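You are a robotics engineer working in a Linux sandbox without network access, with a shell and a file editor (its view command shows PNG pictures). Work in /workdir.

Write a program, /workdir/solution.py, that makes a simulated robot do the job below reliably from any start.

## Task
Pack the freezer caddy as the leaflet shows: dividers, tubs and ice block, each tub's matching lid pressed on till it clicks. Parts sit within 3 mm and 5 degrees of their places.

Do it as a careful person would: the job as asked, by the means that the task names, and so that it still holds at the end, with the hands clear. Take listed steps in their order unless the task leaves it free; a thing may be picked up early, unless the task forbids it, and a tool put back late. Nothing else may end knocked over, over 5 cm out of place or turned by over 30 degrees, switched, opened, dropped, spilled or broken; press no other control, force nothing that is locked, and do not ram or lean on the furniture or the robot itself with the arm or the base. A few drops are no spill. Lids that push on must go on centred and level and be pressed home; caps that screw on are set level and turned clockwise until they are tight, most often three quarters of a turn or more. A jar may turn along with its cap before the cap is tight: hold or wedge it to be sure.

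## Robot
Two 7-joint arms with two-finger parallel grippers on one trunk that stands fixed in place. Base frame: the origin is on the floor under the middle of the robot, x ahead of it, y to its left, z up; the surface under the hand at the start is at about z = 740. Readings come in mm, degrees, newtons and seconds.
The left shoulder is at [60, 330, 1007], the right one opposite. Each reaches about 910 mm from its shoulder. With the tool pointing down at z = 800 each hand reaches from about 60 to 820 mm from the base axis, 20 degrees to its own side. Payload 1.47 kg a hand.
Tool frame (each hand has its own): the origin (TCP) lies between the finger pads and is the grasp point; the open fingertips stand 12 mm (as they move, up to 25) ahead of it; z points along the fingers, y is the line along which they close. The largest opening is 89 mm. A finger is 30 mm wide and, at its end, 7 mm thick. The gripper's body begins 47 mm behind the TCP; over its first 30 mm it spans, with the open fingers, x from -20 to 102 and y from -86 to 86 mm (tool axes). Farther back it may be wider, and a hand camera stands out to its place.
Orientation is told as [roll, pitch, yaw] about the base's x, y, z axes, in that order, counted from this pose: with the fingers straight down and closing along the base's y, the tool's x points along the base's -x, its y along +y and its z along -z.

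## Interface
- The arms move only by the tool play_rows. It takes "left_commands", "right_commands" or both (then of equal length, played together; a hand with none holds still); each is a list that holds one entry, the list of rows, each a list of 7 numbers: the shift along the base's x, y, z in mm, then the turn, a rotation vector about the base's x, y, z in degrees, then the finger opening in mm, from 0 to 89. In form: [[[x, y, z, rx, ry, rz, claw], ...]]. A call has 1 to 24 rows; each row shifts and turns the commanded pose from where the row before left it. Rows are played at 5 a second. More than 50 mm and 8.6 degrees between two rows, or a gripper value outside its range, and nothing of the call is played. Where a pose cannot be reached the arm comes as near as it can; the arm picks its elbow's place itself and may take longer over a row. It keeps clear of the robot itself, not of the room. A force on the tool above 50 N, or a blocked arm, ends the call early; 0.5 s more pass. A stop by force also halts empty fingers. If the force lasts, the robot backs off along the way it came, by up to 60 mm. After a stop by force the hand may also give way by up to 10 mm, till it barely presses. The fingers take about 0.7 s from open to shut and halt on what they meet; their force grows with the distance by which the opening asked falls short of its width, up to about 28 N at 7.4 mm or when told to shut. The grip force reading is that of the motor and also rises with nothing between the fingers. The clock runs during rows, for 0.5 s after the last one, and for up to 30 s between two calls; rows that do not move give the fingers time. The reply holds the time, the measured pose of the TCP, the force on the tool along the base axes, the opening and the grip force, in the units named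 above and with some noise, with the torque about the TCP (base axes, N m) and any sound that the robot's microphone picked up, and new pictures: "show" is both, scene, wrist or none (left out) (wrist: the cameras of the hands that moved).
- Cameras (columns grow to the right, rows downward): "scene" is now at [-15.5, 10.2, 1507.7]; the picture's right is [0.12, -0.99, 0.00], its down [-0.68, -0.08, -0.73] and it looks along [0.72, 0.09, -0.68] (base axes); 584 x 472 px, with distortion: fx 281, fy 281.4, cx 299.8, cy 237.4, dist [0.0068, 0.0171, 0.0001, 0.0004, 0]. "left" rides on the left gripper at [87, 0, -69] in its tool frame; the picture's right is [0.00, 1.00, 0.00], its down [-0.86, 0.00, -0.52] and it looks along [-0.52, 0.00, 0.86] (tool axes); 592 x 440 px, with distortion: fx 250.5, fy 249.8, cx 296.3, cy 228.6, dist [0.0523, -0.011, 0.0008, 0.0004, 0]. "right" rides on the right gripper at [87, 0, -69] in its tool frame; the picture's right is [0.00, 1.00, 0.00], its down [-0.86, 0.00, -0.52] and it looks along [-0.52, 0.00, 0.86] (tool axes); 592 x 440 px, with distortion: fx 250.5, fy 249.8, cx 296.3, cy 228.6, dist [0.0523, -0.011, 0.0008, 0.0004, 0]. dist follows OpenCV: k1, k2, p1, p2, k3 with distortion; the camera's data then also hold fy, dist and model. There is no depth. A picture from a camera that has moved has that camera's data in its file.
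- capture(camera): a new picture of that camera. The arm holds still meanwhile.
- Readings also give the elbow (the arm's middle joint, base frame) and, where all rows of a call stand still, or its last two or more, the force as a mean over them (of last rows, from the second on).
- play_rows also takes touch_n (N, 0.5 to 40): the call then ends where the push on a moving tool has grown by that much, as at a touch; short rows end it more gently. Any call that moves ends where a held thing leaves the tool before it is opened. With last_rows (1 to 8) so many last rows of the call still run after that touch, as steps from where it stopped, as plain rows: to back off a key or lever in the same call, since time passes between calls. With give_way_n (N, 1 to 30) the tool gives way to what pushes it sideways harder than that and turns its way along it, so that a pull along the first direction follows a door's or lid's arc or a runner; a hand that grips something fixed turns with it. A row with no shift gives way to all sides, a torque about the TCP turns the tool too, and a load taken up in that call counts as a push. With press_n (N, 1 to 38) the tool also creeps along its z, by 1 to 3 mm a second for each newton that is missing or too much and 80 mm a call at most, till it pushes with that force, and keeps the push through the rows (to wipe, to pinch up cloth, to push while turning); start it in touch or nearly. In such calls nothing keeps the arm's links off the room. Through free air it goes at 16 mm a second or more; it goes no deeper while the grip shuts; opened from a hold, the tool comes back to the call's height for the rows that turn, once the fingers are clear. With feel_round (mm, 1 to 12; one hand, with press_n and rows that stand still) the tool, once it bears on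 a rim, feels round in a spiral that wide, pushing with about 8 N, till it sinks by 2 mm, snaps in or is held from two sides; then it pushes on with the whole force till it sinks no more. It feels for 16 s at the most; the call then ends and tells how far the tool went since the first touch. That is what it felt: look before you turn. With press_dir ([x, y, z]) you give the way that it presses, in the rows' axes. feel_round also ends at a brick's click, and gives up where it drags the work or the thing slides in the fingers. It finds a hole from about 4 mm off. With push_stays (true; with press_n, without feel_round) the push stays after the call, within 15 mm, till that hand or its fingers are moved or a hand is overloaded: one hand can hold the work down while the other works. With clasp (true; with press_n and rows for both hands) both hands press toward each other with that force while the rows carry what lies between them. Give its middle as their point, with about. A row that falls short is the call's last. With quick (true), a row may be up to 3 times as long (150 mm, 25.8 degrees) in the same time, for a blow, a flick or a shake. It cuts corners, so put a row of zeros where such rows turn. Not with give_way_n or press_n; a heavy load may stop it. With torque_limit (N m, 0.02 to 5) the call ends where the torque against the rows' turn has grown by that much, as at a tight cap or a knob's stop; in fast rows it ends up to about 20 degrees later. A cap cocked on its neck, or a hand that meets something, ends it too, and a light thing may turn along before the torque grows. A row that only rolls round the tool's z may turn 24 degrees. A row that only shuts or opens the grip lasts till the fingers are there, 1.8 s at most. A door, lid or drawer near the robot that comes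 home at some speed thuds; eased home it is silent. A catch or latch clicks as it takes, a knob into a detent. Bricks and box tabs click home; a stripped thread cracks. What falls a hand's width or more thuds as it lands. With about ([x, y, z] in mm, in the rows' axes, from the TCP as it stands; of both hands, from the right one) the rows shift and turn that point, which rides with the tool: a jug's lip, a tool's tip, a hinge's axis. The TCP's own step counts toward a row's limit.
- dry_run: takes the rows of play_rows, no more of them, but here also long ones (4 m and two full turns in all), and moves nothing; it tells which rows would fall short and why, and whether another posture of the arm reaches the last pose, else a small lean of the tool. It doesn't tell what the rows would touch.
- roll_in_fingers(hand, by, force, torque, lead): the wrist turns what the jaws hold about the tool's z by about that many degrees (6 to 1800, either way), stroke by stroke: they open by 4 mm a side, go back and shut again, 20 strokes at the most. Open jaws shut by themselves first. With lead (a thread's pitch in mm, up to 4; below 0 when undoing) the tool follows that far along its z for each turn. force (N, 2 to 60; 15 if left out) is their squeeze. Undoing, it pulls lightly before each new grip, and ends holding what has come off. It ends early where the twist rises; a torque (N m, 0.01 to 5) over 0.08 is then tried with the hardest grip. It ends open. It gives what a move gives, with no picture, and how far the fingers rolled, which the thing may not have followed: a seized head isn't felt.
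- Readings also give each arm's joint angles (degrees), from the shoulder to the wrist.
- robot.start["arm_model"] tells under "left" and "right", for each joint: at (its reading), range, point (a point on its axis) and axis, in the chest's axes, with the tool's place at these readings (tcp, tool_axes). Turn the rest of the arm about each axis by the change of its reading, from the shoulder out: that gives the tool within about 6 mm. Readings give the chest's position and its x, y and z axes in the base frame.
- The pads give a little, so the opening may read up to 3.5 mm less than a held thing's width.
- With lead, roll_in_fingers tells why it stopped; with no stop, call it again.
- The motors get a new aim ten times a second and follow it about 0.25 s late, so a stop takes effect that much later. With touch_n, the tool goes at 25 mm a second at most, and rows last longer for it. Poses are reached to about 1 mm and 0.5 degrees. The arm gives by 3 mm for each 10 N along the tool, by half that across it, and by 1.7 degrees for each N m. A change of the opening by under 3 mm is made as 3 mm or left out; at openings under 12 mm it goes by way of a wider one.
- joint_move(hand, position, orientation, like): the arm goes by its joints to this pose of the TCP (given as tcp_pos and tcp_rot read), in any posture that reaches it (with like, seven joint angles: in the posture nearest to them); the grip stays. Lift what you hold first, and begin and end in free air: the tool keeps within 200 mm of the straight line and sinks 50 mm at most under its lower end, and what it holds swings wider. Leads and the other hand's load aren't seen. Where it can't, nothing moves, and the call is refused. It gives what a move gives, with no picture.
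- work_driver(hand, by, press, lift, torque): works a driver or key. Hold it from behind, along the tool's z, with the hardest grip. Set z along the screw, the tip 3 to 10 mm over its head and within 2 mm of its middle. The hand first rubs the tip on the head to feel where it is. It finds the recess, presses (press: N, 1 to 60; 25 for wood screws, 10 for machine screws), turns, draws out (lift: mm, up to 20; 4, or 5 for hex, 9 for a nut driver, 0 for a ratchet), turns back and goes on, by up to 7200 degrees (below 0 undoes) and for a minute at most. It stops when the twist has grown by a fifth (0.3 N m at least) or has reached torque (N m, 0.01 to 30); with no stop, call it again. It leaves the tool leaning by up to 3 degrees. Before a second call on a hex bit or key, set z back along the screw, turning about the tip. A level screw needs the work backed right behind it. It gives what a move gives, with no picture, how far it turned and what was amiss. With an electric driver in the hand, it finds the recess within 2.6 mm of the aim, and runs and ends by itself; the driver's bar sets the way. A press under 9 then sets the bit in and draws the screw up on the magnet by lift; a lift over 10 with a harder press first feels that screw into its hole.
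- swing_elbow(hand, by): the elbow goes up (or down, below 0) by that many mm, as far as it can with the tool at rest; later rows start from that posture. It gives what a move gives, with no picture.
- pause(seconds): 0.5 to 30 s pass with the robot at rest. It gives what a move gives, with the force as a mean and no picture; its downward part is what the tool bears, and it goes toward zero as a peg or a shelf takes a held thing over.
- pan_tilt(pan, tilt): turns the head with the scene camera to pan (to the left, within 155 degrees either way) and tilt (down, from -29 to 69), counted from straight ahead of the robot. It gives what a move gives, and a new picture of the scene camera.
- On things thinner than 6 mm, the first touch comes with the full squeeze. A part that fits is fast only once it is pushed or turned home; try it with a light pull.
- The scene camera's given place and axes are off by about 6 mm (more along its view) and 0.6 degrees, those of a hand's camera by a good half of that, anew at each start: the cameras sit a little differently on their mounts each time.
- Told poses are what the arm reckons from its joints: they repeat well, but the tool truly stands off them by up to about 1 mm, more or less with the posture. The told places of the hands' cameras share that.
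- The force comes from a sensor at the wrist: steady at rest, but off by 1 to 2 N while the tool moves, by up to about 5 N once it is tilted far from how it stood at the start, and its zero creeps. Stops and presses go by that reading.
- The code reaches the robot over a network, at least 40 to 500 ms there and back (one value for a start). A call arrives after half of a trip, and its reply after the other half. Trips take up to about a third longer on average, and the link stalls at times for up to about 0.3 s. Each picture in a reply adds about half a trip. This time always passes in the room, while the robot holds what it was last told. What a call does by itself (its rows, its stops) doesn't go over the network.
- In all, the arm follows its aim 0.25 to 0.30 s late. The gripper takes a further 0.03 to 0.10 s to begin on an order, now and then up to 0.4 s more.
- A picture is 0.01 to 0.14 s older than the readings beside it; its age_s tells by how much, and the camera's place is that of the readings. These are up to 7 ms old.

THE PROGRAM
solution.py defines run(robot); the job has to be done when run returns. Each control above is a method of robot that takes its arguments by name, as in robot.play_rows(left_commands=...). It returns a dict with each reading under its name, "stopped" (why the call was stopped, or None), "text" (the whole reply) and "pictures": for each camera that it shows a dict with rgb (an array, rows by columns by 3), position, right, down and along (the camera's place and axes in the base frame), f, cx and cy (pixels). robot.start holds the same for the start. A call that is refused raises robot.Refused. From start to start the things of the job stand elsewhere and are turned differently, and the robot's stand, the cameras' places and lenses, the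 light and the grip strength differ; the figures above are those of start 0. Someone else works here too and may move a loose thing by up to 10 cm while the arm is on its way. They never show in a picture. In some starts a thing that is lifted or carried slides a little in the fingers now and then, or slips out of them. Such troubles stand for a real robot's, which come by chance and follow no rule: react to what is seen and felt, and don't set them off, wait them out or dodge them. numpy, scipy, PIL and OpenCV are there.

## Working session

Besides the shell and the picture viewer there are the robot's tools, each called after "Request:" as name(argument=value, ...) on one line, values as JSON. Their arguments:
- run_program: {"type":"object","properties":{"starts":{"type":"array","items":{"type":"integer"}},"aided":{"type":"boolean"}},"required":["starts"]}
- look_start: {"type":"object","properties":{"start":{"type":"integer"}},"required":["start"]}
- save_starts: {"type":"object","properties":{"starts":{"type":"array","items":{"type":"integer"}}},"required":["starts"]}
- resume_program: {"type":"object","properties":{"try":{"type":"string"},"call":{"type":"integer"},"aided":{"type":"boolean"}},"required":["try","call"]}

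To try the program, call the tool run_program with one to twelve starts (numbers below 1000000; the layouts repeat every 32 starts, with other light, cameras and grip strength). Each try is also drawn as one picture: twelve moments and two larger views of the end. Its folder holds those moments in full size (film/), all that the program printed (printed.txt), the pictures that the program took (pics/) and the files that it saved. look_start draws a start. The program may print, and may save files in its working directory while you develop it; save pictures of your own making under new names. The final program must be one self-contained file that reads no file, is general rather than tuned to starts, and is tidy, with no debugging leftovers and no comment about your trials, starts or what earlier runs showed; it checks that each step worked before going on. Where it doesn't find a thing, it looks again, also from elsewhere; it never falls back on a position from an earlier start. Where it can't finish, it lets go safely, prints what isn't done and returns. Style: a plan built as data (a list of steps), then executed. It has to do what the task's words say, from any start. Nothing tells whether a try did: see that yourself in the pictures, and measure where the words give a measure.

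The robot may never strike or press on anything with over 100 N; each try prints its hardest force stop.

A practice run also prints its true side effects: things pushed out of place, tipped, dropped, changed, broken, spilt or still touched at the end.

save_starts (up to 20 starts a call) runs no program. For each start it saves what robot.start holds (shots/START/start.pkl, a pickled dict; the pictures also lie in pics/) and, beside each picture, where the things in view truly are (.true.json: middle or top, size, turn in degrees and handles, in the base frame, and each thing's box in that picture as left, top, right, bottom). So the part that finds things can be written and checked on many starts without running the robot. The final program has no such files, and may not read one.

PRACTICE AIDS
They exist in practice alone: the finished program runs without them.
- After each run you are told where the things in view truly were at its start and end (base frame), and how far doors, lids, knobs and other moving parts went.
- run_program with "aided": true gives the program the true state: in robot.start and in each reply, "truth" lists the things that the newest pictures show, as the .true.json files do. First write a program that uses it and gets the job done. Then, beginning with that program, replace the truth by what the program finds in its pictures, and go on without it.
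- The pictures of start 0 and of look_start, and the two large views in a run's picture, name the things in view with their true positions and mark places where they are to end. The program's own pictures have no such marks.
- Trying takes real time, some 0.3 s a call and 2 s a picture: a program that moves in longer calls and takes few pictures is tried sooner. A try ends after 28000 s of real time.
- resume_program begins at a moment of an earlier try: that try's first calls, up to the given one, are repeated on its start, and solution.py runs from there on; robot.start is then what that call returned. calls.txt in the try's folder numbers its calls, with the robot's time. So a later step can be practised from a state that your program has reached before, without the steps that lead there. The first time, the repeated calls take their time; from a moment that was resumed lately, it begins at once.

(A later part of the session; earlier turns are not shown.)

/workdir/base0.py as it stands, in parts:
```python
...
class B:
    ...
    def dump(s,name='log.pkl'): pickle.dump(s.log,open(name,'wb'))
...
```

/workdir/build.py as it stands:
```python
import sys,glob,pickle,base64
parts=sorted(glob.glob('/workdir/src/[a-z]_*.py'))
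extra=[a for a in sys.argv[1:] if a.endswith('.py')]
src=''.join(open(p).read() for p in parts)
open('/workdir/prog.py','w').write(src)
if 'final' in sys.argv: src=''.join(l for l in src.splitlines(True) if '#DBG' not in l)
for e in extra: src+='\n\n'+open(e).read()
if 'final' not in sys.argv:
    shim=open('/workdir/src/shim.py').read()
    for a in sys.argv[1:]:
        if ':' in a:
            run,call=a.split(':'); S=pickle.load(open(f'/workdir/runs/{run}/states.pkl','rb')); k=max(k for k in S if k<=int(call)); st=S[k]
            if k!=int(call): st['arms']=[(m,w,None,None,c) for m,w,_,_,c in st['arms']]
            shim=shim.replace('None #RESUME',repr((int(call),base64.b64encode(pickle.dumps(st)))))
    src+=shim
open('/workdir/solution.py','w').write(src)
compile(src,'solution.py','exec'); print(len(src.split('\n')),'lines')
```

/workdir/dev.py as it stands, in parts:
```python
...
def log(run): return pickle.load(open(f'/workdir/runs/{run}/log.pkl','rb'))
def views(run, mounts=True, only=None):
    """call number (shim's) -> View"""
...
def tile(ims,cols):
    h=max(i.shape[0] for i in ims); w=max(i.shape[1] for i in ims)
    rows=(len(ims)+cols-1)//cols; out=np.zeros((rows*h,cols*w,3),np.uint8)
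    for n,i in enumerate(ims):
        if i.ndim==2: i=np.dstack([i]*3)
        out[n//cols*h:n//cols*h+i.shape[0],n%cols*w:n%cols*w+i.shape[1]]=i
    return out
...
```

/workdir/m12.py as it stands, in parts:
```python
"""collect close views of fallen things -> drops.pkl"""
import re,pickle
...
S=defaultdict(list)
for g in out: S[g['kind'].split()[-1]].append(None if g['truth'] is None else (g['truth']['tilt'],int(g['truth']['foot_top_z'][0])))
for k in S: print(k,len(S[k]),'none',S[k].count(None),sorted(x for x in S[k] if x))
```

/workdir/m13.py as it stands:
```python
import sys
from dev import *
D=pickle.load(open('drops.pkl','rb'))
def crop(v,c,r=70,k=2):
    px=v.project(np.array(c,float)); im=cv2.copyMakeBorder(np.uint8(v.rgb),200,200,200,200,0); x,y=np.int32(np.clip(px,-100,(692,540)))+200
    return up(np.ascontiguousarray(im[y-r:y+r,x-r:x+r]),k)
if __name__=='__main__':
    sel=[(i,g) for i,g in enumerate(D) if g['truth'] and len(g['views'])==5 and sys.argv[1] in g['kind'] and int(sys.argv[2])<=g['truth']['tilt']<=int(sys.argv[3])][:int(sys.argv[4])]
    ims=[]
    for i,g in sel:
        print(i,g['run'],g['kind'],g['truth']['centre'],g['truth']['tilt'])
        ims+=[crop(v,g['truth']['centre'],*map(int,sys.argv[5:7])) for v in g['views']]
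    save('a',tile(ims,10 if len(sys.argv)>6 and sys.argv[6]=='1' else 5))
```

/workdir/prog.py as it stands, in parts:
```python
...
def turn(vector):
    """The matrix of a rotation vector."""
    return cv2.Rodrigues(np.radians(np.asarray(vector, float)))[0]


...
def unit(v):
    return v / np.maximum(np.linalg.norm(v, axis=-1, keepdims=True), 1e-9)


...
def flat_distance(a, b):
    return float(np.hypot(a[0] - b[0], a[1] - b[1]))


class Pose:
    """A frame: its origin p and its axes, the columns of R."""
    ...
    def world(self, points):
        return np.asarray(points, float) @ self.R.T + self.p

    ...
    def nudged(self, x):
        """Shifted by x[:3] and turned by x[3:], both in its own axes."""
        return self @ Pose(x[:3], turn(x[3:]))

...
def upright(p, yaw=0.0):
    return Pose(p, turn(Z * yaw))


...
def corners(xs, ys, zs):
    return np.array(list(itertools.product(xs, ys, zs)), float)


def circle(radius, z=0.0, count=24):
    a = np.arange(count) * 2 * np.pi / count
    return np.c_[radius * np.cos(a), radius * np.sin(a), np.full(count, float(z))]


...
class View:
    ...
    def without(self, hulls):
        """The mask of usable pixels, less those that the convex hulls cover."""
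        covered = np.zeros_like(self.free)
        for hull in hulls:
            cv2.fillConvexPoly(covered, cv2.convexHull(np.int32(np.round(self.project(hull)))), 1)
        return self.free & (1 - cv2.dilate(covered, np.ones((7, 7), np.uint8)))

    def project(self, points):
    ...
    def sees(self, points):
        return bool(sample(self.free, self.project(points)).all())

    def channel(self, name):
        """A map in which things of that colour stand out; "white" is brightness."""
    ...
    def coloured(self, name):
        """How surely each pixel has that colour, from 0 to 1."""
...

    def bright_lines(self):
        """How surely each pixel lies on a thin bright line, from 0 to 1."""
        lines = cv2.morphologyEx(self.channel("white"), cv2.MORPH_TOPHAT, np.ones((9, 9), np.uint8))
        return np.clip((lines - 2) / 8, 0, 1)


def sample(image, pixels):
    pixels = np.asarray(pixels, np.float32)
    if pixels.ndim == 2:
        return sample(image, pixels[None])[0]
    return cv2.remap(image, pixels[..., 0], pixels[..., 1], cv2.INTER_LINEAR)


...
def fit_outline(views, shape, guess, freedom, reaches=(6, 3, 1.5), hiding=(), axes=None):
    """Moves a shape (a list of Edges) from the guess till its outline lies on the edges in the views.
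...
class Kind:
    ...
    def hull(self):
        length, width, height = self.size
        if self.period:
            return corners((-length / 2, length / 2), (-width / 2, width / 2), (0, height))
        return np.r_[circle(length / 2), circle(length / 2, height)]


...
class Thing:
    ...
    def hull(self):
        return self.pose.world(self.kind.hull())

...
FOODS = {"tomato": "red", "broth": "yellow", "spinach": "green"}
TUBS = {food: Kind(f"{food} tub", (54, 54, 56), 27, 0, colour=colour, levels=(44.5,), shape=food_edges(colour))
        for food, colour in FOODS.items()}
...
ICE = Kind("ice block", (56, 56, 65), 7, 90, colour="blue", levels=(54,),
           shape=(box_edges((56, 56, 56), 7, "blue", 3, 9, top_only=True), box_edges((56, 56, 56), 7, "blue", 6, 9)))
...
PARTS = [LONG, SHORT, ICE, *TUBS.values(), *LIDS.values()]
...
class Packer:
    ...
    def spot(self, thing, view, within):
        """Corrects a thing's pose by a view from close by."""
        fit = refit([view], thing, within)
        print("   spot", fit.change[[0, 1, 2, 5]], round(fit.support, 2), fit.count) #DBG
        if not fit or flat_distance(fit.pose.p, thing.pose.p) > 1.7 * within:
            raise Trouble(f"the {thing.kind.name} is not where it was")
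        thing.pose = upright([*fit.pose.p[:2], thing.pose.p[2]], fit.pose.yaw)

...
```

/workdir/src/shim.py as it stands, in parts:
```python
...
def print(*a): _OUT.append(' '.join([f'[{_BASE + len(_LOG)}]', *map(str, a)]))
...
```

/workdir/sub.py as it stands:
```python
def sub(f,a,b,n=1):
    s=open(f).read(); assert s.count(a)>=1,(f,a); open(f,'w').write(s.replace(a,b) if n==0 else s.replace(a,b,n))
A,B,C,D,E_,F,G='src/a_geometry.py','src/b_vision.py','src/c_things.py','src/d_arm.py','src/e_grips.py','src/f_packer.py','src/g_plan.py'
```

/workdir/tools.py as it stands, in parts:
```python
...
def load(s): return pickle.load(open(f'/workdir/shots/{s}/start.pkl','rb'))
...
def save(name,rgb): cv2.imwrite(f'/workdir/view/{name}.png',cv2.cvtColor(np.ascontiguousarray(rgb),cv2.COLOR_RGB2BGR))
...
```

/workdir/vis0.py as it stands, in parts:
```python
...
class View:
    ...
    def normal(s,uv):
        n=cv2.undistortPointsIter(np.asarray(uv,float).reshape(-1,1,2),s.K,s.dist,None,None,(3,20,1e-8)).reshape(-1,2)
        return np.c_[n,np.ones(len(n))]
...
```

View /workdir/view/a.png

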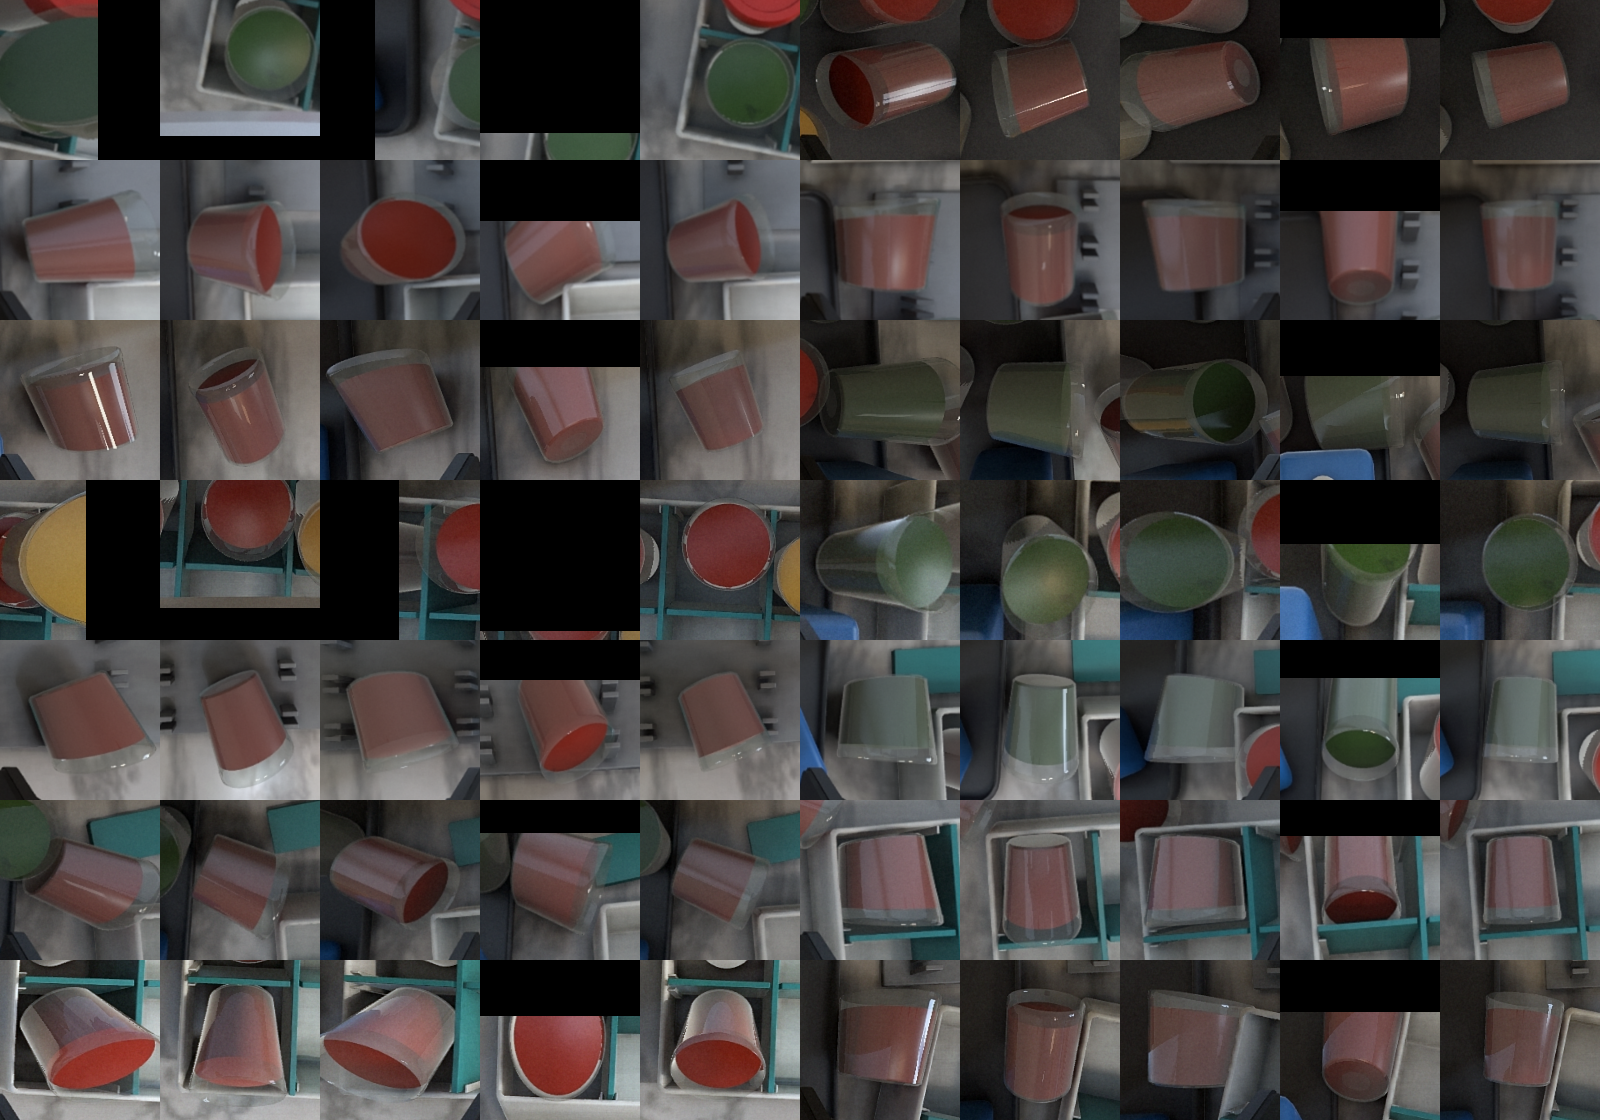

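```bash
cd /workdir && python3 - <<'EOF'
from m13 import *
sel=[(i,g) for i,g in enumerate(D) if g['truth'] and len(g['views'])==5]
lids=[s for s in sel if 'lid' in s[1]['kind']]
pick=[s for s in lids if s[1]['truth']['tilt']>90]+[s for s in lids if 10<s[1]['truth']['tilt']<90][:4]+[s for s in sel if 'ice' in s[1]['kind'] and s[1]['truth']['tilt']>3][:5]
ims=[]
for i,g in pick:
    print(i,g['run'],g['kind'],g['truth']['centre'],g['truth']['tilt'])
    ims+=[crop(g['views'][k],g['truth']['centre'],70,1) for k in (0,1,2,4)]
save('a',tile(ims,12))
EOF
```

```text
2 019_start15 red lid [548.0, -194.0, 755.0] 160
25 019_start22 red lid [568.0, -163.0, 750.0] 180
44 019_start25 red lid [663.0, -174.0, 764.0] 180
53 019_start26 red lid [683.0, -131.0, 748.0] 176
76 019_start29 red lid [621.0, -4.0, 750.0] 180
14 019_start20 red lid [583.0, -364.0, 756.0] 13
26 019_start22 red lid [654.0, -169.0, 757.0] 14
27 019_start22 red lid [491.0, -237.0, 759.0] 18
28 019_start22 yellow lid [519.0, -191.0, 759.0] 18
20 019_start20 ice block [473.0, 112.0, 768.0] 90
29 019_start22 ice block [491.0, 74.0, 811.0] 5
42 019_start23 ice block [398.0, 107.0, 768.0] 90
50 019_start25 ice block [404.0, -124.0, 768.0] 90
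57 019_start26 ice block [523.0, 107.0, 835.0] 7
```

View /workdir/view/a.png

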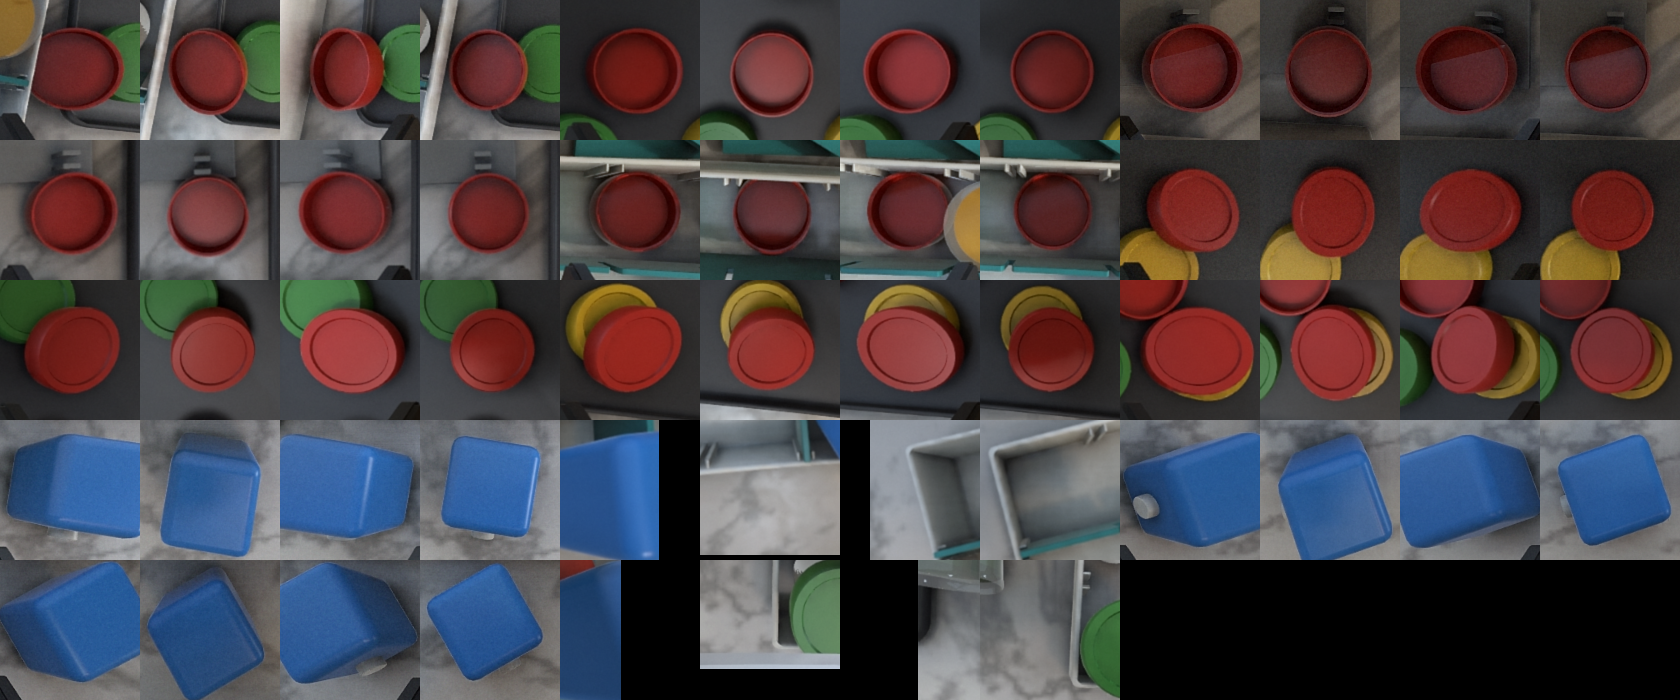

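```bash
cd /workdir && python3 - <<'EOF'
from m13 import *
ims=[]
for i in (23,38,55,66,32,21):
    g=D[i]; col=FOODS[g['kind'].split()[0]]
    for k in (0,4):
        v=g['views'][k]; rgb=v.rgb; v.rgb=np.float32(rgb); v.maps={}
        m=v.coloured(col); h,s,val=cv2.split(v.maps['hsv']); x,y=np.int32(v.project(np.array(g['truth']['centre'])))
        w=(slice(y-10,y+10),slice(x-10,x+10))
        print(i,g['kind'],'hue',np.percentile(h[w],[10,50,90]),'sat',np.percentile(s[w],[10,50,90]),'val',np.median(val[w]).round())
        ims.append(crop(v,g['truth']['centre'],80,1)); v.rgb=np.dstack([m*255]*3); ims.append(crop(v,g['truth']['centre'],80,1))
save('a',tile(ims,8))
# walls of standing broth tubs
for g in D[::6]:
    v=g['over']; v.rgb=np.float32(v.rgb); v.maps={}; v.coloured('red'); h,s,val=cv2.split(v.maps['hsv'])
    o=[]
    for t in v.truth:
        if 'broth' in t['name'] and t['tilt']==0 and t['centre'][1]>200:
            c=np.array(t['centre']); d=unit((v.camera.p-c)*(1,1,0))
            if flat_distance(c,v.camera.p)>170 and v.sees([c+d*24-Z*8]):
                x,y=np.int32(v.project(c+d*24-Z*8)); o.append((h[y-2:y+3,x-2:x+3].mean().round(),s[y-2:y+3,x-2:x+3].mean().round(2),val[y,x].round()))
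    bright=(val>90)&(v.free>0)&(s<0.3)
    print(g['run'],np.array(o),'bg sat',np.percentile(s[bright],[50,90]))
EOF
```

```text
23 tomato tub hue [2.99 5.59 7.06] sat [0.3  0.34 0.36] val 105.0
23 tomato tub hue [5.09 6.08 6.92] sat [0.25 0.28 0.29] val 95.0
38 spinach tub hue [74.35 79.31 82.87] sat [0.22 0.24 0.26] val 56.0
38 spinach tub hue [64.52 66.82 69.69] sat [0.19 0.2  0.22] val 56.0
55 spinach tub hue [139.33 155.99 167.48] sat [0.09 0.1  0.11] val 86.0
55 spinach tub hue [162.21 167.22 169.02] sat [0.1  0.1  0.11] val 112.0
66 tomato tub hue [343.99 348.94 354.78] sat [0.18 0.2  0.25] val 112.0
66 tomato tub hue [343.36 345.26 347.49] sat [0.17 0.18 0.19] val 115.0
32 tomato tub hue [ 8.5   9.55 10.64] sat [0.3  0.39 0.4 ] val 100.0
32 tomato tub hue [3.83 5.86 7.85] sat [0.3  0.31 0.31] val 95.0
21 tomato tub hue [340.45 345.2  355.01] sat [0.18 0.21 0.27] val 114.0
21 tomato tub hue [  1.01 354.07 359.06] sat [0.21 0.23 0.26] val 98.0
019_start15 [] bg sat [0.11 0.14]
019_start15 [] bg sat [0.02 0.11]
019_start20 [] bg sat [0.02 0.17]
019_start20 [] bg sat [0.11 0.2 ]
019_start22 [] bg sat [0.05 0.14]
019_start23 [] bg sat [0.04 0.09]
019_start23 [] bg sat [0.07 0.2 ]
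019_start23 [] bg sat [0.03 0.1 ]
019_start25 [] bg sat [0.03 0.11]
019_start26 [] bg sat [0.03 0.11]
019_start27 [] bg sat [0.05 0.17]
019_start28 [] bg sat [0.02 0.11]
019_start29 [] bg sat [0.05 0.12]
019_start29 [] bg sat [0.09 0.17]
019_start30 [[67.    0.02 67.  ]] bg sat [0.04 0.1 ]
019_start31 [] bg sat [0.03 0.09]
019_start6 [] bg sat [0.03 0.09]
```

View /workdir/view/a.png

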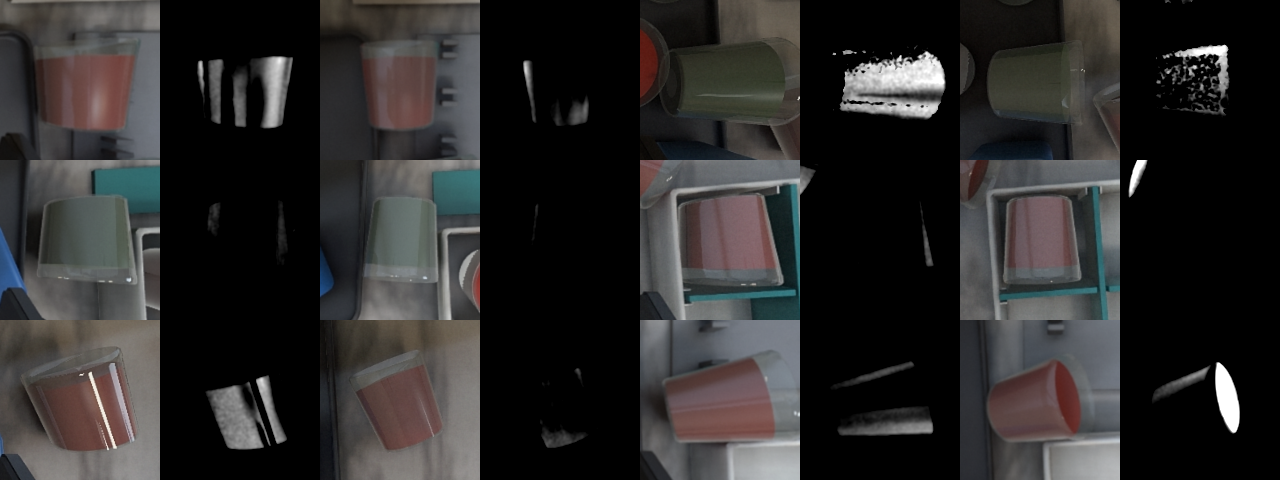

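```bash
cd /workdir && python3 - <<'EOF'
from m13 import *
def maps(v):
    r,g,b=cv2.split(np.log(cv2.GaussianBlur(np.float32(v.rgb),(0,0),1.2)+12))
    return g-.5*r-.5*b, r-b
ims=[]
def add(v,c,r=80):
    rgb=v.rgb; gm,warm=maps(v); ims.append(crop(v,c,r,1))
    for m in (gm*900,warm*250):
        v.rgb=np.dstack([np.clip(128+m,0,255)]*3); ims.append(crop(v,c,r,1))
    v.rgb=rgb
for i in (23,38,55,66,32,21): add(D[i]['views'][4],D[i]['truth']['centre'])
for run,c in (('019_start23',(697,423,769)),('019_start15',(637,345,769))):
    n=len(log(run)); V=[v for v in views(run,only=range(n-25,n+1)).values() if v.side=='left'][-4:]
    for v in V[:3]: v.rgb=np.clip(v.rgb,0,255); add(v,c)
save('a',tile(ims,9))
EOF
```

```text
(no output)
```

View /workdir/view/a.png

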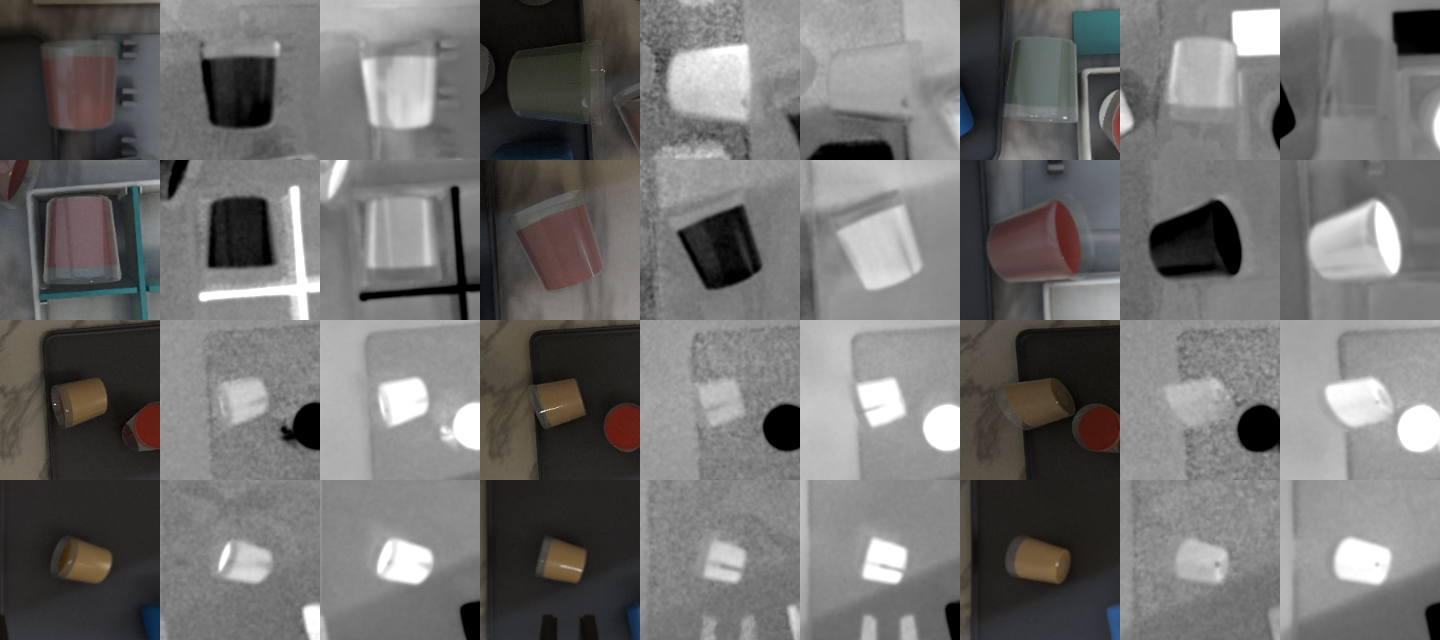

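```bash
cd /workdir
python3 - <<'EOF'
from sub import *
sub(B,'''    def bright_lines(self):''','''    def tinted(self, name):
        """How surely each pixel has at least a tint of that colour, as food has behind a tub's wall."""
        r, g, b = cv2.split(np.log(cv2.GaussianBlur(self.rgb, (0, 0), 1.2) + 12))
        green, warm = (tint - np.median(tint) for tint in (g - (r + b) / 2, r - b))
        tests = {"red": (-green - 0.055, warm / 4 + 0.02),
                 "yellow": (warm / 5 - 0.055, green + 0.01, warm / 2 - green),
                 "green": (green - 0.045, green - np.abs(warm) / 2 + 0.01)}[name]
        return np.clip(np.min(tests, 0) / 0.04 + 0.5, 0, 1)

    def bright_lines(self):''')
EOF
cat > src/c_strays.py <<'EOF'
EOF
rm src/c_strays.py; cat > st.py <<'EOF'
from dev import *
from scipy.optimize import minimize
def solid(kind):
    if kind in TUBS.values(): return np.r_[circle(21.5,1.5),circle(25.8,44.5)]
    if kind is ICE: return (corners((-21,21),(-21,21),(7,49))[:,None]+7*unit(corners((-1,0,1),(-1,0,1),(-1,0,1)))).reshape(-1,3)
    return kind.hull()
def evidence(view,kind,known):
    mask=view.tinted(kind.colour) if kind in TUBS.values() else view.coloured(kind.colour)
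    return np.float32((1.5*mask-0.5)*view.without([t.hull() for t in known if t.kind.colour==kind.colour]))
def overlap(views,maps,points):
    tot=0; area=0
    for v,m in zip(views,maps):
        px=np.clip(v.project(points),-300,900)
        x0,y0=np.maximum(px.min(0).astype(int)-1,0); x1,y1=np.maximum(px.max(0).astype(int)+3,0)
        part=m[y0:y1,x0:x1]
        if part.size:
            c=np.zeros(part.shape,np.uint8)
            cv2.fillConvexPoly(c,cv2.convexHull(np.int32((px-(x0,y0))*16)),255,cv2.LINE_AA,4)
            tot+=float((part*c).sum()); area+=float(((part!=0)*c).sum())
    return tot/255,tot/max(area,1)
def fit(views,kind,c,known,pts=None):
    maps=[evidence(v,kind,known) for v in views]
    pts=solid(kind) if pts is None else pts; mid=pts.mean(0); pts=pts-mid
    scale=np.r_[4,4,4,8,*[8*min(1,70/kind.size[0])]*2]
    f=lambda pose:-overlap(views,maps,pose.world(pts))[0]
    starts=[Pose(c,turn(Z*a)@turn(Y*b)@turn(X*r)) for a in range(0,360,15) for b in (-20,0,20) for r in range(0,181,30)]
    starts.sort(key=f); out=[]
    def refine(p,k,n):
        r=minimize(lambda x:f(p.nudged(x*scale)),np.zeros(6),method='Nelder-Mead',options=dict(initial_simplex=np.r_[np.zeros((1,6)),np.eye(6)*k],maxfev=n,xatol=0.02,fatol=1))
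        return p.nudged(r.x*scale)
    out=sorted([refine(p,2,150) for p in starts[:60:6]],key=f)
    best=out[0]; flipped=best@Pose(R=turn(X*180))
    out=sorted([refine(refine(p,1,250),0.4,250) for p in (best,flipped,out[1])],key=f)
    return out[0]@Pose(-mid),overlap(views,maps,out[0].world(pts))[1],[round(-f(p)) for p in out]
KN={k.name:k for k in PARTS}
def known_of(g):
    out=[]; T={(t['name'],tuple(t['centre'])):t for v in g['views'] for t in v.truth}
    for t in T.values():
        if np.linalg.norm(np.subtract(t['centre'],g['truth']['centre']))<6: continue
        n=t['name'].replace('frozen ','')
        if n in KN and t['tilt']<5: out.append(Thing(KN[n],upright((*t['centre'][:2],t['foot_top_z'][0]),t['yaw'])))
    return out
def prep(g):
    for v in g['views']: v.rgb=np.float32(v.rgb); v.maps={}
if __name__=='__main__':
    import sys,time
    D=pickle.load(open('drops.pkl','rb')); rng=np.random.default_rng(0); res={}
    for i,g in enumerate(D):
        if not g['truth'] or len(g['views'])<5 or sys.argv[1] not in g['kind'] or g['truth']['centre'][2]>800: continue
        prep(g); K=KN[g['kind']]; t=g['truth']; t0=time.time()
        pose,q,sc=fit(g['views'],K,t['centre']+rng.normal(0,4,3),known_of(g))
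        c=pose.world((0,0,K.size[2]/2)); res[i]=pose
        print(i,g['kind'],'true tilt',t['tilt'],'got %.0f'%np.degrees(np.arccos(pose.R[2,2])),'err',(c-t['centre']).round(1),'q %.2f'%q,sc,'%.0fs'%(time.time()-t0),flush=True)
        for v in g['views']: v.rgb=None; v.maps={}
    pickle.dump(res,open(f'fit_{sys.argv[1]}.pkl','wb'))
EOF
python3 build.py; (python3 st.py tub > t1.txt 2>&1 &) ; python3 st.py lid; sleep 20; cat t1.txt
```

```text
1295 lines
2 red lid true tilt 160 got 159 err [1.3 2.7 0. ] q 0.89 [25645, 25645, 25644] 1s
13 red lid true tilt 0 got 177 err [ 0.4 -0.9 -1.7] q 0.77 [22802, 22801, 22801] 1s
14 red lid true tilt 13 got 13 err [ 0.8 -1.6 -1.6] q 0.98 [30422, 30421, 30420] 1s
15 yellow lid true tilt 0 got 90 err [  97278.3  -23140.1 -226879.8] q -0.05 [0, 0, -1] 1s
19 yellow lid true tilt 0 got 179 err [ 0.2 -1.9 -1.2] q 0.99 [29770, 29769, 29768] 1s
25 red lid true tilt 180 got 179 err [-0.2 -0.9 -0.9] q 0.93 [29284, 29284, 29282] 1s
26 red lid true tilt 14 got 13 err [ 0.5 -1.7 -3.4] q 0.95 [31067, 31066, 31066] 2s
27 red lid true tilt 18 got 160 err [ 0.2 -1.  -2.4] q 0.96 [32529, 32527, 32527] 2s
28 yellow lid true tilt 18 got 84 err [-13.6 -33.2 -23.7] q 0.11 [1727, 1723, 1723] 1s
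35 red lid true tilt 14 got 6 err [3.9 9.6 7. ] q 0.90 [28290, 28290, 28289] 2s
36 red lid true tilt 16 got 16 err [-0.8 -1.9 -2.2] q 0.94 [25630, 25630, 25629] 2s
39 green lid true tilt 13 got 156 err [-18.6 -30.1   6.1] q 0.95 [25788, 25785, 25785] 2s
44 red lid true tilt 180 got 4 err [ 1.7  1.6 -0.2] q 0.90 [30233, 30232, 30231] 1s
45 red lid true tilt 18 got 20 err [ 1.8  0.4 -1.6] q 0.93 [27266, 27266, 27266] 1s
53 red lid true tilt 176 got 5 err [-1.5  1.3 -1. ] q 0.88 [26420, 26419, 26418] 2s
54 red lid true tilt 14 got 18 err [-1.6  0.3 -2.1] q 0.83 [26554, 26553, 26550] 1s
60 red lid true tilt 0 got 178 err [-1.6 -1.7 -2.8] q 0.90 [23980, 23980, 23979] 1s
61 red lid true tilt 7 got 173 err [-1.3 -2.1 -1.8] q 0.96 [27794, 27793, 27793] 1s
67 red lid true tilt 4 got 6 err [ 0.5 -1.2 -3.1] q 0.91 [23732, 23732, 23732] 1s
68 red lid true tilt 7 got 7 err [ 0.6 -1.2 -2.3] q 0.96 [26395, 26394, 26392] 1s
76 red lid true tilt 180 got 4 err [ 0.4 -1.1 -1.1] q 0.80 [22462, 22462, 22460] 1s
77 red lid true tilt 8 got 7 err [-0.5 -2.5 -2.3] q 0.98 [28426, 28426, 28423] 1s
88 red lid true tilt 16 got 17 err [-0.2  0.4 -2.4] q 0.89 [27270, 27270, 27268] 1s
89 red lid true tilt 6 got 174 err [ 0.2  0.2 -1.8] q 0.98 [29191, 29190, 29188] 1s
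90 red lid true tilt 13 got 166 err [ 0.9 -0.9 -2.6] q 0.97 [29246, 29243, 29243] 1s
97 red lid true tilt 0 got 177 err [ 0.9 -0.2 -1.6] q 0.96 [27996, 27995, 27994] 1s
4 broth tub true tilt 0 got 136 err [ 6986.8 -1708.2 -7620.1] q 0.00 [0, 0, 0] 1s
10 tomato tub true tilt 85 got 87 err [-0.9  0.7 -0.4] q 0.93 [28604, 28596, 27345] 1s
11 tomato tub true tilt 0 got 1 err [-0.2  0.2  4.8] q 0.89 [32115, 32114, 31609] 1s
12 broth tub true tilt 0 got 2 err [0.1 1.2 1.3] q 0.67 [23448, 23441, 22127] 1s
16 spinach tub true tilt 0 got 2 err [0.2 0.6 3.5] q 0.89 [31862, 31862, 29742] 1s
17 spinach tub true tilt 0 got 5 err [0.4 1.2 4.1] q 0.87 [31070, 31069, 29137] 1s
21 tomato tub true tilt 57 got 58 err [-2.  -0.4 -0. ] q 0.90 [30164, 30163, 28471] 1s
23 tomato tub true tilt 86 got 83 err [-1.5  1.4  0.5] q 0.94 [28463, 27428, 27427] 1s
24 broth tub true tilt 0 got 2 err [-1.2  0.7  2.1] q 0.71 [25061, 25057, 23240] 1s
32 tomato tub true tilt 85 got 87 err [-0.2  1.1 -0.7] q 0.86 [27100, 27099, 25774] 2s
33 tomato tub true tilt 0 got 7 err [-1.1  1.6  6.8] q 0.86 [26280, 26278, 25022] 2s
34 broth tub true tilt 0 got 1 err [-1.4  1.2  1.7] q 0.80 [29178, 29173, 27463] 1s
38 spinach tub true tilt 77 got 75 err [-0.5 -0.5 -0.4] q 0.77 [26577, 26576, 24899] 1s
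47 spinach tub true tilt 0 got 2 err [-2.2 -0.8  1.7] q 0.80 [28090, 28090, 26269] 2s
48 spinach tub true tilt 13 got 20 err [-0.7  0.5  5.8] q 0.71 [27204, 27203, 24904] 1s
52 tomato tub true tilt 85 got 86 err [-1.1 -1.8 -1.2] q 0.92 [27280, 26119, 24383] 1s
55 spinach tub true tilt 85 got 85 err [-0.9 -1.3 -0.8] q 0.67 [18280, 17955, 17955] 1s
65 tomato tub true tilt 86 got 86 err [0.1 0.2 0. ] q 0.86 [25678, 24752, 24751] 1s
66 tomato tub true tilt 85 got 82 err [-1.6  0.7  1.5] q 0.82 [24175, 23686, 23684] 1s
69 broth tub true tilt 0 got 1 err [1.  1.2 2.3] q 0.78 [26334, 26333, 24299] 1s
74 tomato tub true tilt 0 got 2 err [-0.5  0.3  4.4] q 0.91 [33070, 33068, 30888] 1s
75 tomato tub true tilt 42 got 39 err [-1.8  0.7 -0.8] q 0.75 [28630, 28630, 26799] 1s
78 spinach tub true tilt 0 got 3 err [1.6 0.2 4.6] q 0.85 [31282, 31282, 29591] 1s
79 broth tub true tilt 0 got 5 err [ 0.1 -0.7  4. ] q 0.87 [29676, 29672, 27845] 1s
85 tomato tub true tilt 90 got 90 err [ 1.7  0.4 -0.2] q 0.86 [26063, 25346, 25345] 1s
91 spinach tub true tilt 85 got 21 err [ 2.9  5.8 13.6] q 0.58 [22023, 22023, 21784] 1s
96 broth tub true tilt 0 got 3 err [-1.5 -1.7  0.8] q 0.76 [24942, 24939, 22889] 1s
98 spinach tub true tilt 14 got 12 err [-0.1 -3.   1.4] q 0.62 [22031, 22028, 20266] 1s
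99 spinach tub true tilt 0 got 3 err [-0.9 -1.7  2.5] q 0.82 [28373, 28372, 26310] 1s
```

```bash
cd /workdir && (python3 st.py divider > t1.txt 2>&1 &) ; python3 st.py ice; sleep 25; cat t1.txt; python3 - <<'EOF'
from st import *
from m13 import D,crop
ims=[]
for i in (15,28,35,39,4,91):
    g=D[i]; print(i,g['run'],g['fell'][:150])
    ims+=[crop(g['views'][k],g['truth']['centre'],90,1) for k in (0,2,4)]
save('a',tile(ims,9))
EOF
```

```text
8 ice block true tilt 0 got 1 err [-0.8 -1.   0. ] q 0.86 [43714, 43713, 43713] 2s
20 ice block true tilt 90 got 180 err [ 3.   0.3 -6.1] q 0.94 [50506, 50504, 50503] 2s
42 ice block true tilt 90 got 180 err [ 0.2 -2.  -5.6] q 0.94 [51659, 51659, 51658] 2s
50 ice block true tilt 90 got 0 err [4.6 3.2 4.6] q 0.93 [50151, 50150, 50148] 2s
83 ice block true tilt 90 got 179 err [ 3.7  0.2 -5.9] q 0.95 [51335, 51332, 51328] 2s
93 ice block true tilt 161 got 110 err [-5.8  1.   0.1] q 0.97 [50731, 50730, 50729] 2s
101 ice block true tilt 0 got 178 err [-2.2 -1.2 -9.1] q 0.88 [48319, 48319, 48314] 2s
0 short divider true tilt 90 got 92 err [ 1.   2.9 -1.4] q 0.92 [39512, 39511, 39507] 1s
1 short divider true tilt 90 got 91 err [ 0.9  3.  -0.3] q 0.95 [39959, 39959, 39957] 2s
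9 short divider true tilt 91 got 93 err [ 0.6 -1.2 -1.8] q 0.92 [47290, 47290, 47290] 2s
30 long divider true tilt 91 got 89 err [-0.2 -0.9 -3.5] q 0.94 [72548, 72546, 72546] 2s
31 short divider true tilt 97 got 83 err [-0.5 -1.5 -0.9] q 0.95 [53939, 53937, 53936] 1s
51 long divider true tilt 0 got 178 err [ 0.5 -0.8 -1.1] q 0.53 [16962, 16962, 16961] 2s
58 short divider true tilt 90 got 88 err [-0.8 -1.  -0.3] q 0.96 [48573, 48571, 48568] 1s
59 short divider true tilt 0 got 178 err [-1.2 -1.2 -0.9] q 0.87 [17367, 17367, 17364] 1s
64 short divider true tilt 90 got 93 err [ 1.2  0.9 -1.8] q 0.89 [37404, 37402, 37400] 1s
72 short divider true tilt 98 got 102 err [ 0.4 -1.7 -1.1] q 0.82 [35467, 35461, 35461] 1s
73 short divider true tilt 93 got 86 err [-1.1 -1.9  0.1] q 0.96 [47944, 47940, 47939] 1s
84 short divider true tilt 89 got 93 err [ 0.3 -0.3 -1.4] q 0.95 [47633, 47630, 47629] 1s
86 short divider true tilt 95 got 94 err [-0.3  1.  -1.7] q 0.94 [42158, 42158, 42156] 1s
87 short divider true tilt 85 got 93 err [ 0.6  2.1 -1.6] q 0.96 [45175, 45172, 45168] 1s
94 short divider true tilt 52 got 129 err [-1.9 -0.9 -3.1] q 0.93 [37271, 37270, 37269] 1s
95 short divider true tilt 7 got 8 err [ 0.   0.2 -0.4] q 0.83 [17558, 17550, 17548] 1s
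15 019_start20 yellow lid [('tub lid', [562.0, -359.0, 750.0], 0)]
28 019_start22 yellow lid [('tub lid', [519.0, -191.0, 759.0], 18)]
35 019_start23 red lid [('tub lid', [671.0, -293.0, 757.0], 14)]
39 019_start23 green lid [('tub lid', [650.0, -197.0, 753.0], 13), ('tub lid', [680.0, -318.0, 750.0], 180)]
4 019_start15 broth tub [('frozen tomato tub', [612.0, 3.0, 772.0], 0), ('frozen broth tub', [637.0, 345.0, 769.0], 85), ('frozen spinach tub', [526.0, 19.0, 772.0]
91 019_start31 spinach tub [('frozen spinach tub', [486.0, -62.0, 769.0], 85)]
```

View /workdir/view/a.png

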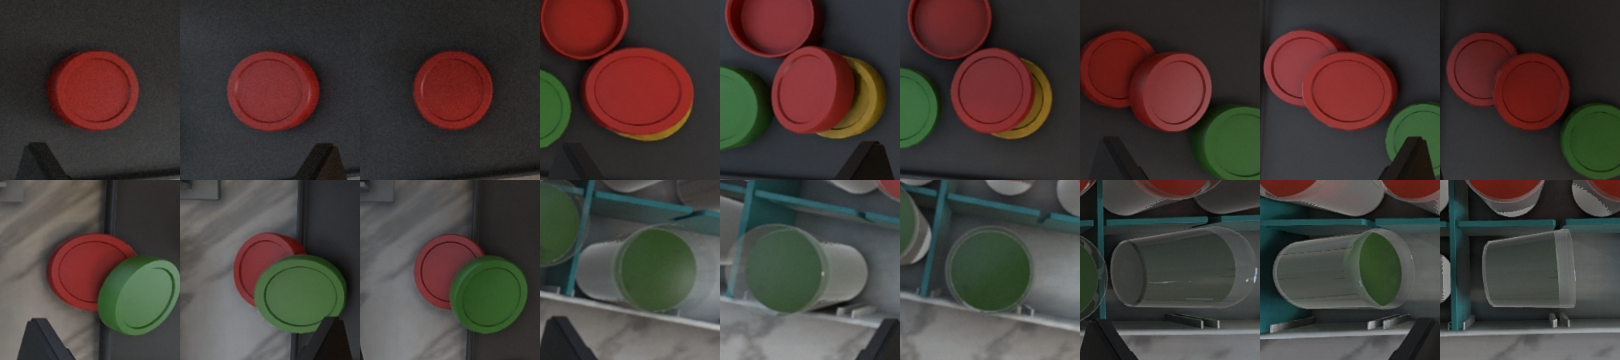

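```bash
cd /workdir && cat > m14.py <<'EOF'
from st import *
D=pickle.load(open('drops.pkl','rb')); R=pickle.load(open('fit_lid.pkl','rb'))
rs=np.arange(18,30.1,1)
for i,pose in R.items():
    if i in (15,28,39): continue
    g=D[i]; prep(g); K=KN[g['kind']]
    if pose.R[2,2]<0: pose=pose@Pose((0,0,12),turn(X*180))
    f=fit_outline(g['views'],K.shape,pose,(3,3,3,5,5,0),(4,2,1.5)); pose=f.pose
    v=g['views'][4]
    pts=np.array([circle(r,12,48) for r in rs])
    prof=np.array([sample(v.channel('white'),v.project(pose.world(pts))) for v in g['views']])
    prof=prof-prof[:,:1]
    print(i,g['truth']['tilt'],'%.0f'%np.degrees(np.arccos(pose.R[2,2])),(pose.world((0,0,6))-g['truth']['centre']).round(0),'%.2f'%f.support,np.median(prof[4],1).round().astype(int),'band %.1f'%np.median(prof[:,6:8].mean(1)-prof[:,:2].mean(1)), 'abs %.1f'%np.median(np.abs(prof[:,7]-prof[:,10])))
    for v in g['views']: v.rgb=None; v.maps={}
R=pickle.load(open('fit_divider.pkl','rb')); ims=[]
for i in (58,9,30):
    g=D[i]; prep(g); L=KN[g['kind']].size[0]; v=g['views'][4]
    xs,zs=np.meshgrid(np.arange(-90,90,.25),np.arange(-4,40,.25)); p=R[i].world(np.dstack([xs,0*xs,zs]))
    ims.append(np.uint8(np.clip(sample(v.rgb,v.project(p))*1.5,0,255)))
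save('a',tile(ims,1))
EOF
python3 m14.py
```

```text
2 160 19 [1. 2. 1.] 0.93 [  0  -2  -4  -7  -9 -12 -15 -20 -18 -10   1   2   2] band -13.1 abs 20.1
13 0 2 [-0. -1. -1.] 0.68 [  0  -1  -2  -2  -4 -10  -6  -1  -1  -1  -1  -4 -19] band -3.0 abs 3.5
14 13 12 [ 0. -2. -1.] 0.95 [  0  -1  -1  -2  -5  -7   0   1   2   2   1  -7 -25] band 0.8 abs 3.0
19 0 1 [-0. -2. -1.] 0.99 [  0  -1  -2  -2  -7 -11  -1   1   1   1   0 -17 -45] band 0.4 abs 3.8
25 180 1 [-0. -1.  0.] 0.90 [  0  -2  -4  -7 -11 -15 -18 -21 -26 -18   0   0 -13] band -16.0 abs 22.6
26 14 12 [ 0. -1. -2.] 1.00 [  0  -1  -1  -2  -7 -13  -1   2   2   2   0  -9 -16] band -0.8 abs 2.6
27 18 17 [ 1. -1. -2.] 0.93 [  0   0   0  -1  -6 -13  -2   3   3   3   2 -11 -24] band -0.9 abs 3.7
35 14 7 [2. 8. 6.] 0.21 [ 0  0  0 -1 -2 -2 -2 -2 -2 -2 -3 -3 -3] band -2.4 abs 3.8
36 16 15 [-1. -1. -1.] 1.00 [  0   0  -1  -2  -9 -16  -6  -1  -1  -1  -4 -10  -7] band -1.8 abs 4.7
44 180 2 [1. 2. 1.] 0.84 [  0  -2  -4  -7 -10 -14 -18 -22 -30 -14   4   6   5] band -15.7 abs 23.0
45 18 21 [ 2.  1. -0.] 0.82 [  0  -1  -1  -1  -8 -18  -8  -1   0   0  -3  -7  -7] band -1.7 abs 3.3
53 176 3 [-2.  2.  1.] 0.82 [  0  -2  -4  -6  -9 -13 -15 -18 -18  -7   7  12  13] band -13.6 abs 26.9
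54 14 13 [-1.  1. -1.] 0.94 [  0   0  -1  -2  -7  -9  -2   2   2   2  -2 -15 -32] band -1.1 abs 4.6
60 0 0 [-2. -2. -1.] 1.00 [  0  -1  -1  -2  -8 -13  -4   0   0  -1  -4  -4   5] band -1.7 abs 3.7
61 7 6 [-1. -2. -1.] 1.00 [  0  -1  -1  -2  -7 -10  -3   1   1   1  -3 -16 -28] band -1.3 abs 2.9
67 4 4 [ 0. -1. -1.] 0.98 [  0   0  -1  -2  -8 -14  -5   0   0  -1  -3  -4  -1] band -2.7 abs 3.9
68 7 6 [ 1. -1. -1.] 0.99 [  0   0  -1  -1  -7 -12  -3   0   1   1  -3 -15 -26] band -1.4 abs 4.2
76 180 2 [-0. -1.  1.] 0.72 [  0  -2  -4  -6  -9 -12 -15 -18 -21 -15  -1  -1  -1] band -15.8 abs 23.9
77 8 7 [-1. -2. -1.] 1.00 [  0   0  -1  -2  -8 -13  -2   1   1   1  -1 -12 -27] band -0.8 abs 2.8
88 16 15 [ 0.  1. -2.] 0.82 [  0   0  -1  -1  -6 -10  -1   1   1   1  -2 -20 -42] band -0.6 abs 3.8
89 6 6 [ 0.  0. -1.] 0.95 [  0  -1  -1  -2  -6 -12  -1   1   0   1   0  -8 -30] band -0.5 abs 2.8
90 13 13 [ 0. -1. -2.] 0.84 [  0   0  -1  -2  -7 -12  -2   1   0   1  -2 -19 -35] band 0.0 abs 3.6
97 0 1 [ 1.  0. -0.] 0.99 [  0  -1  -2  -3  -8 -14  -1   2   2   2   1  -8 -26] band 0.3 abs 2.8
```

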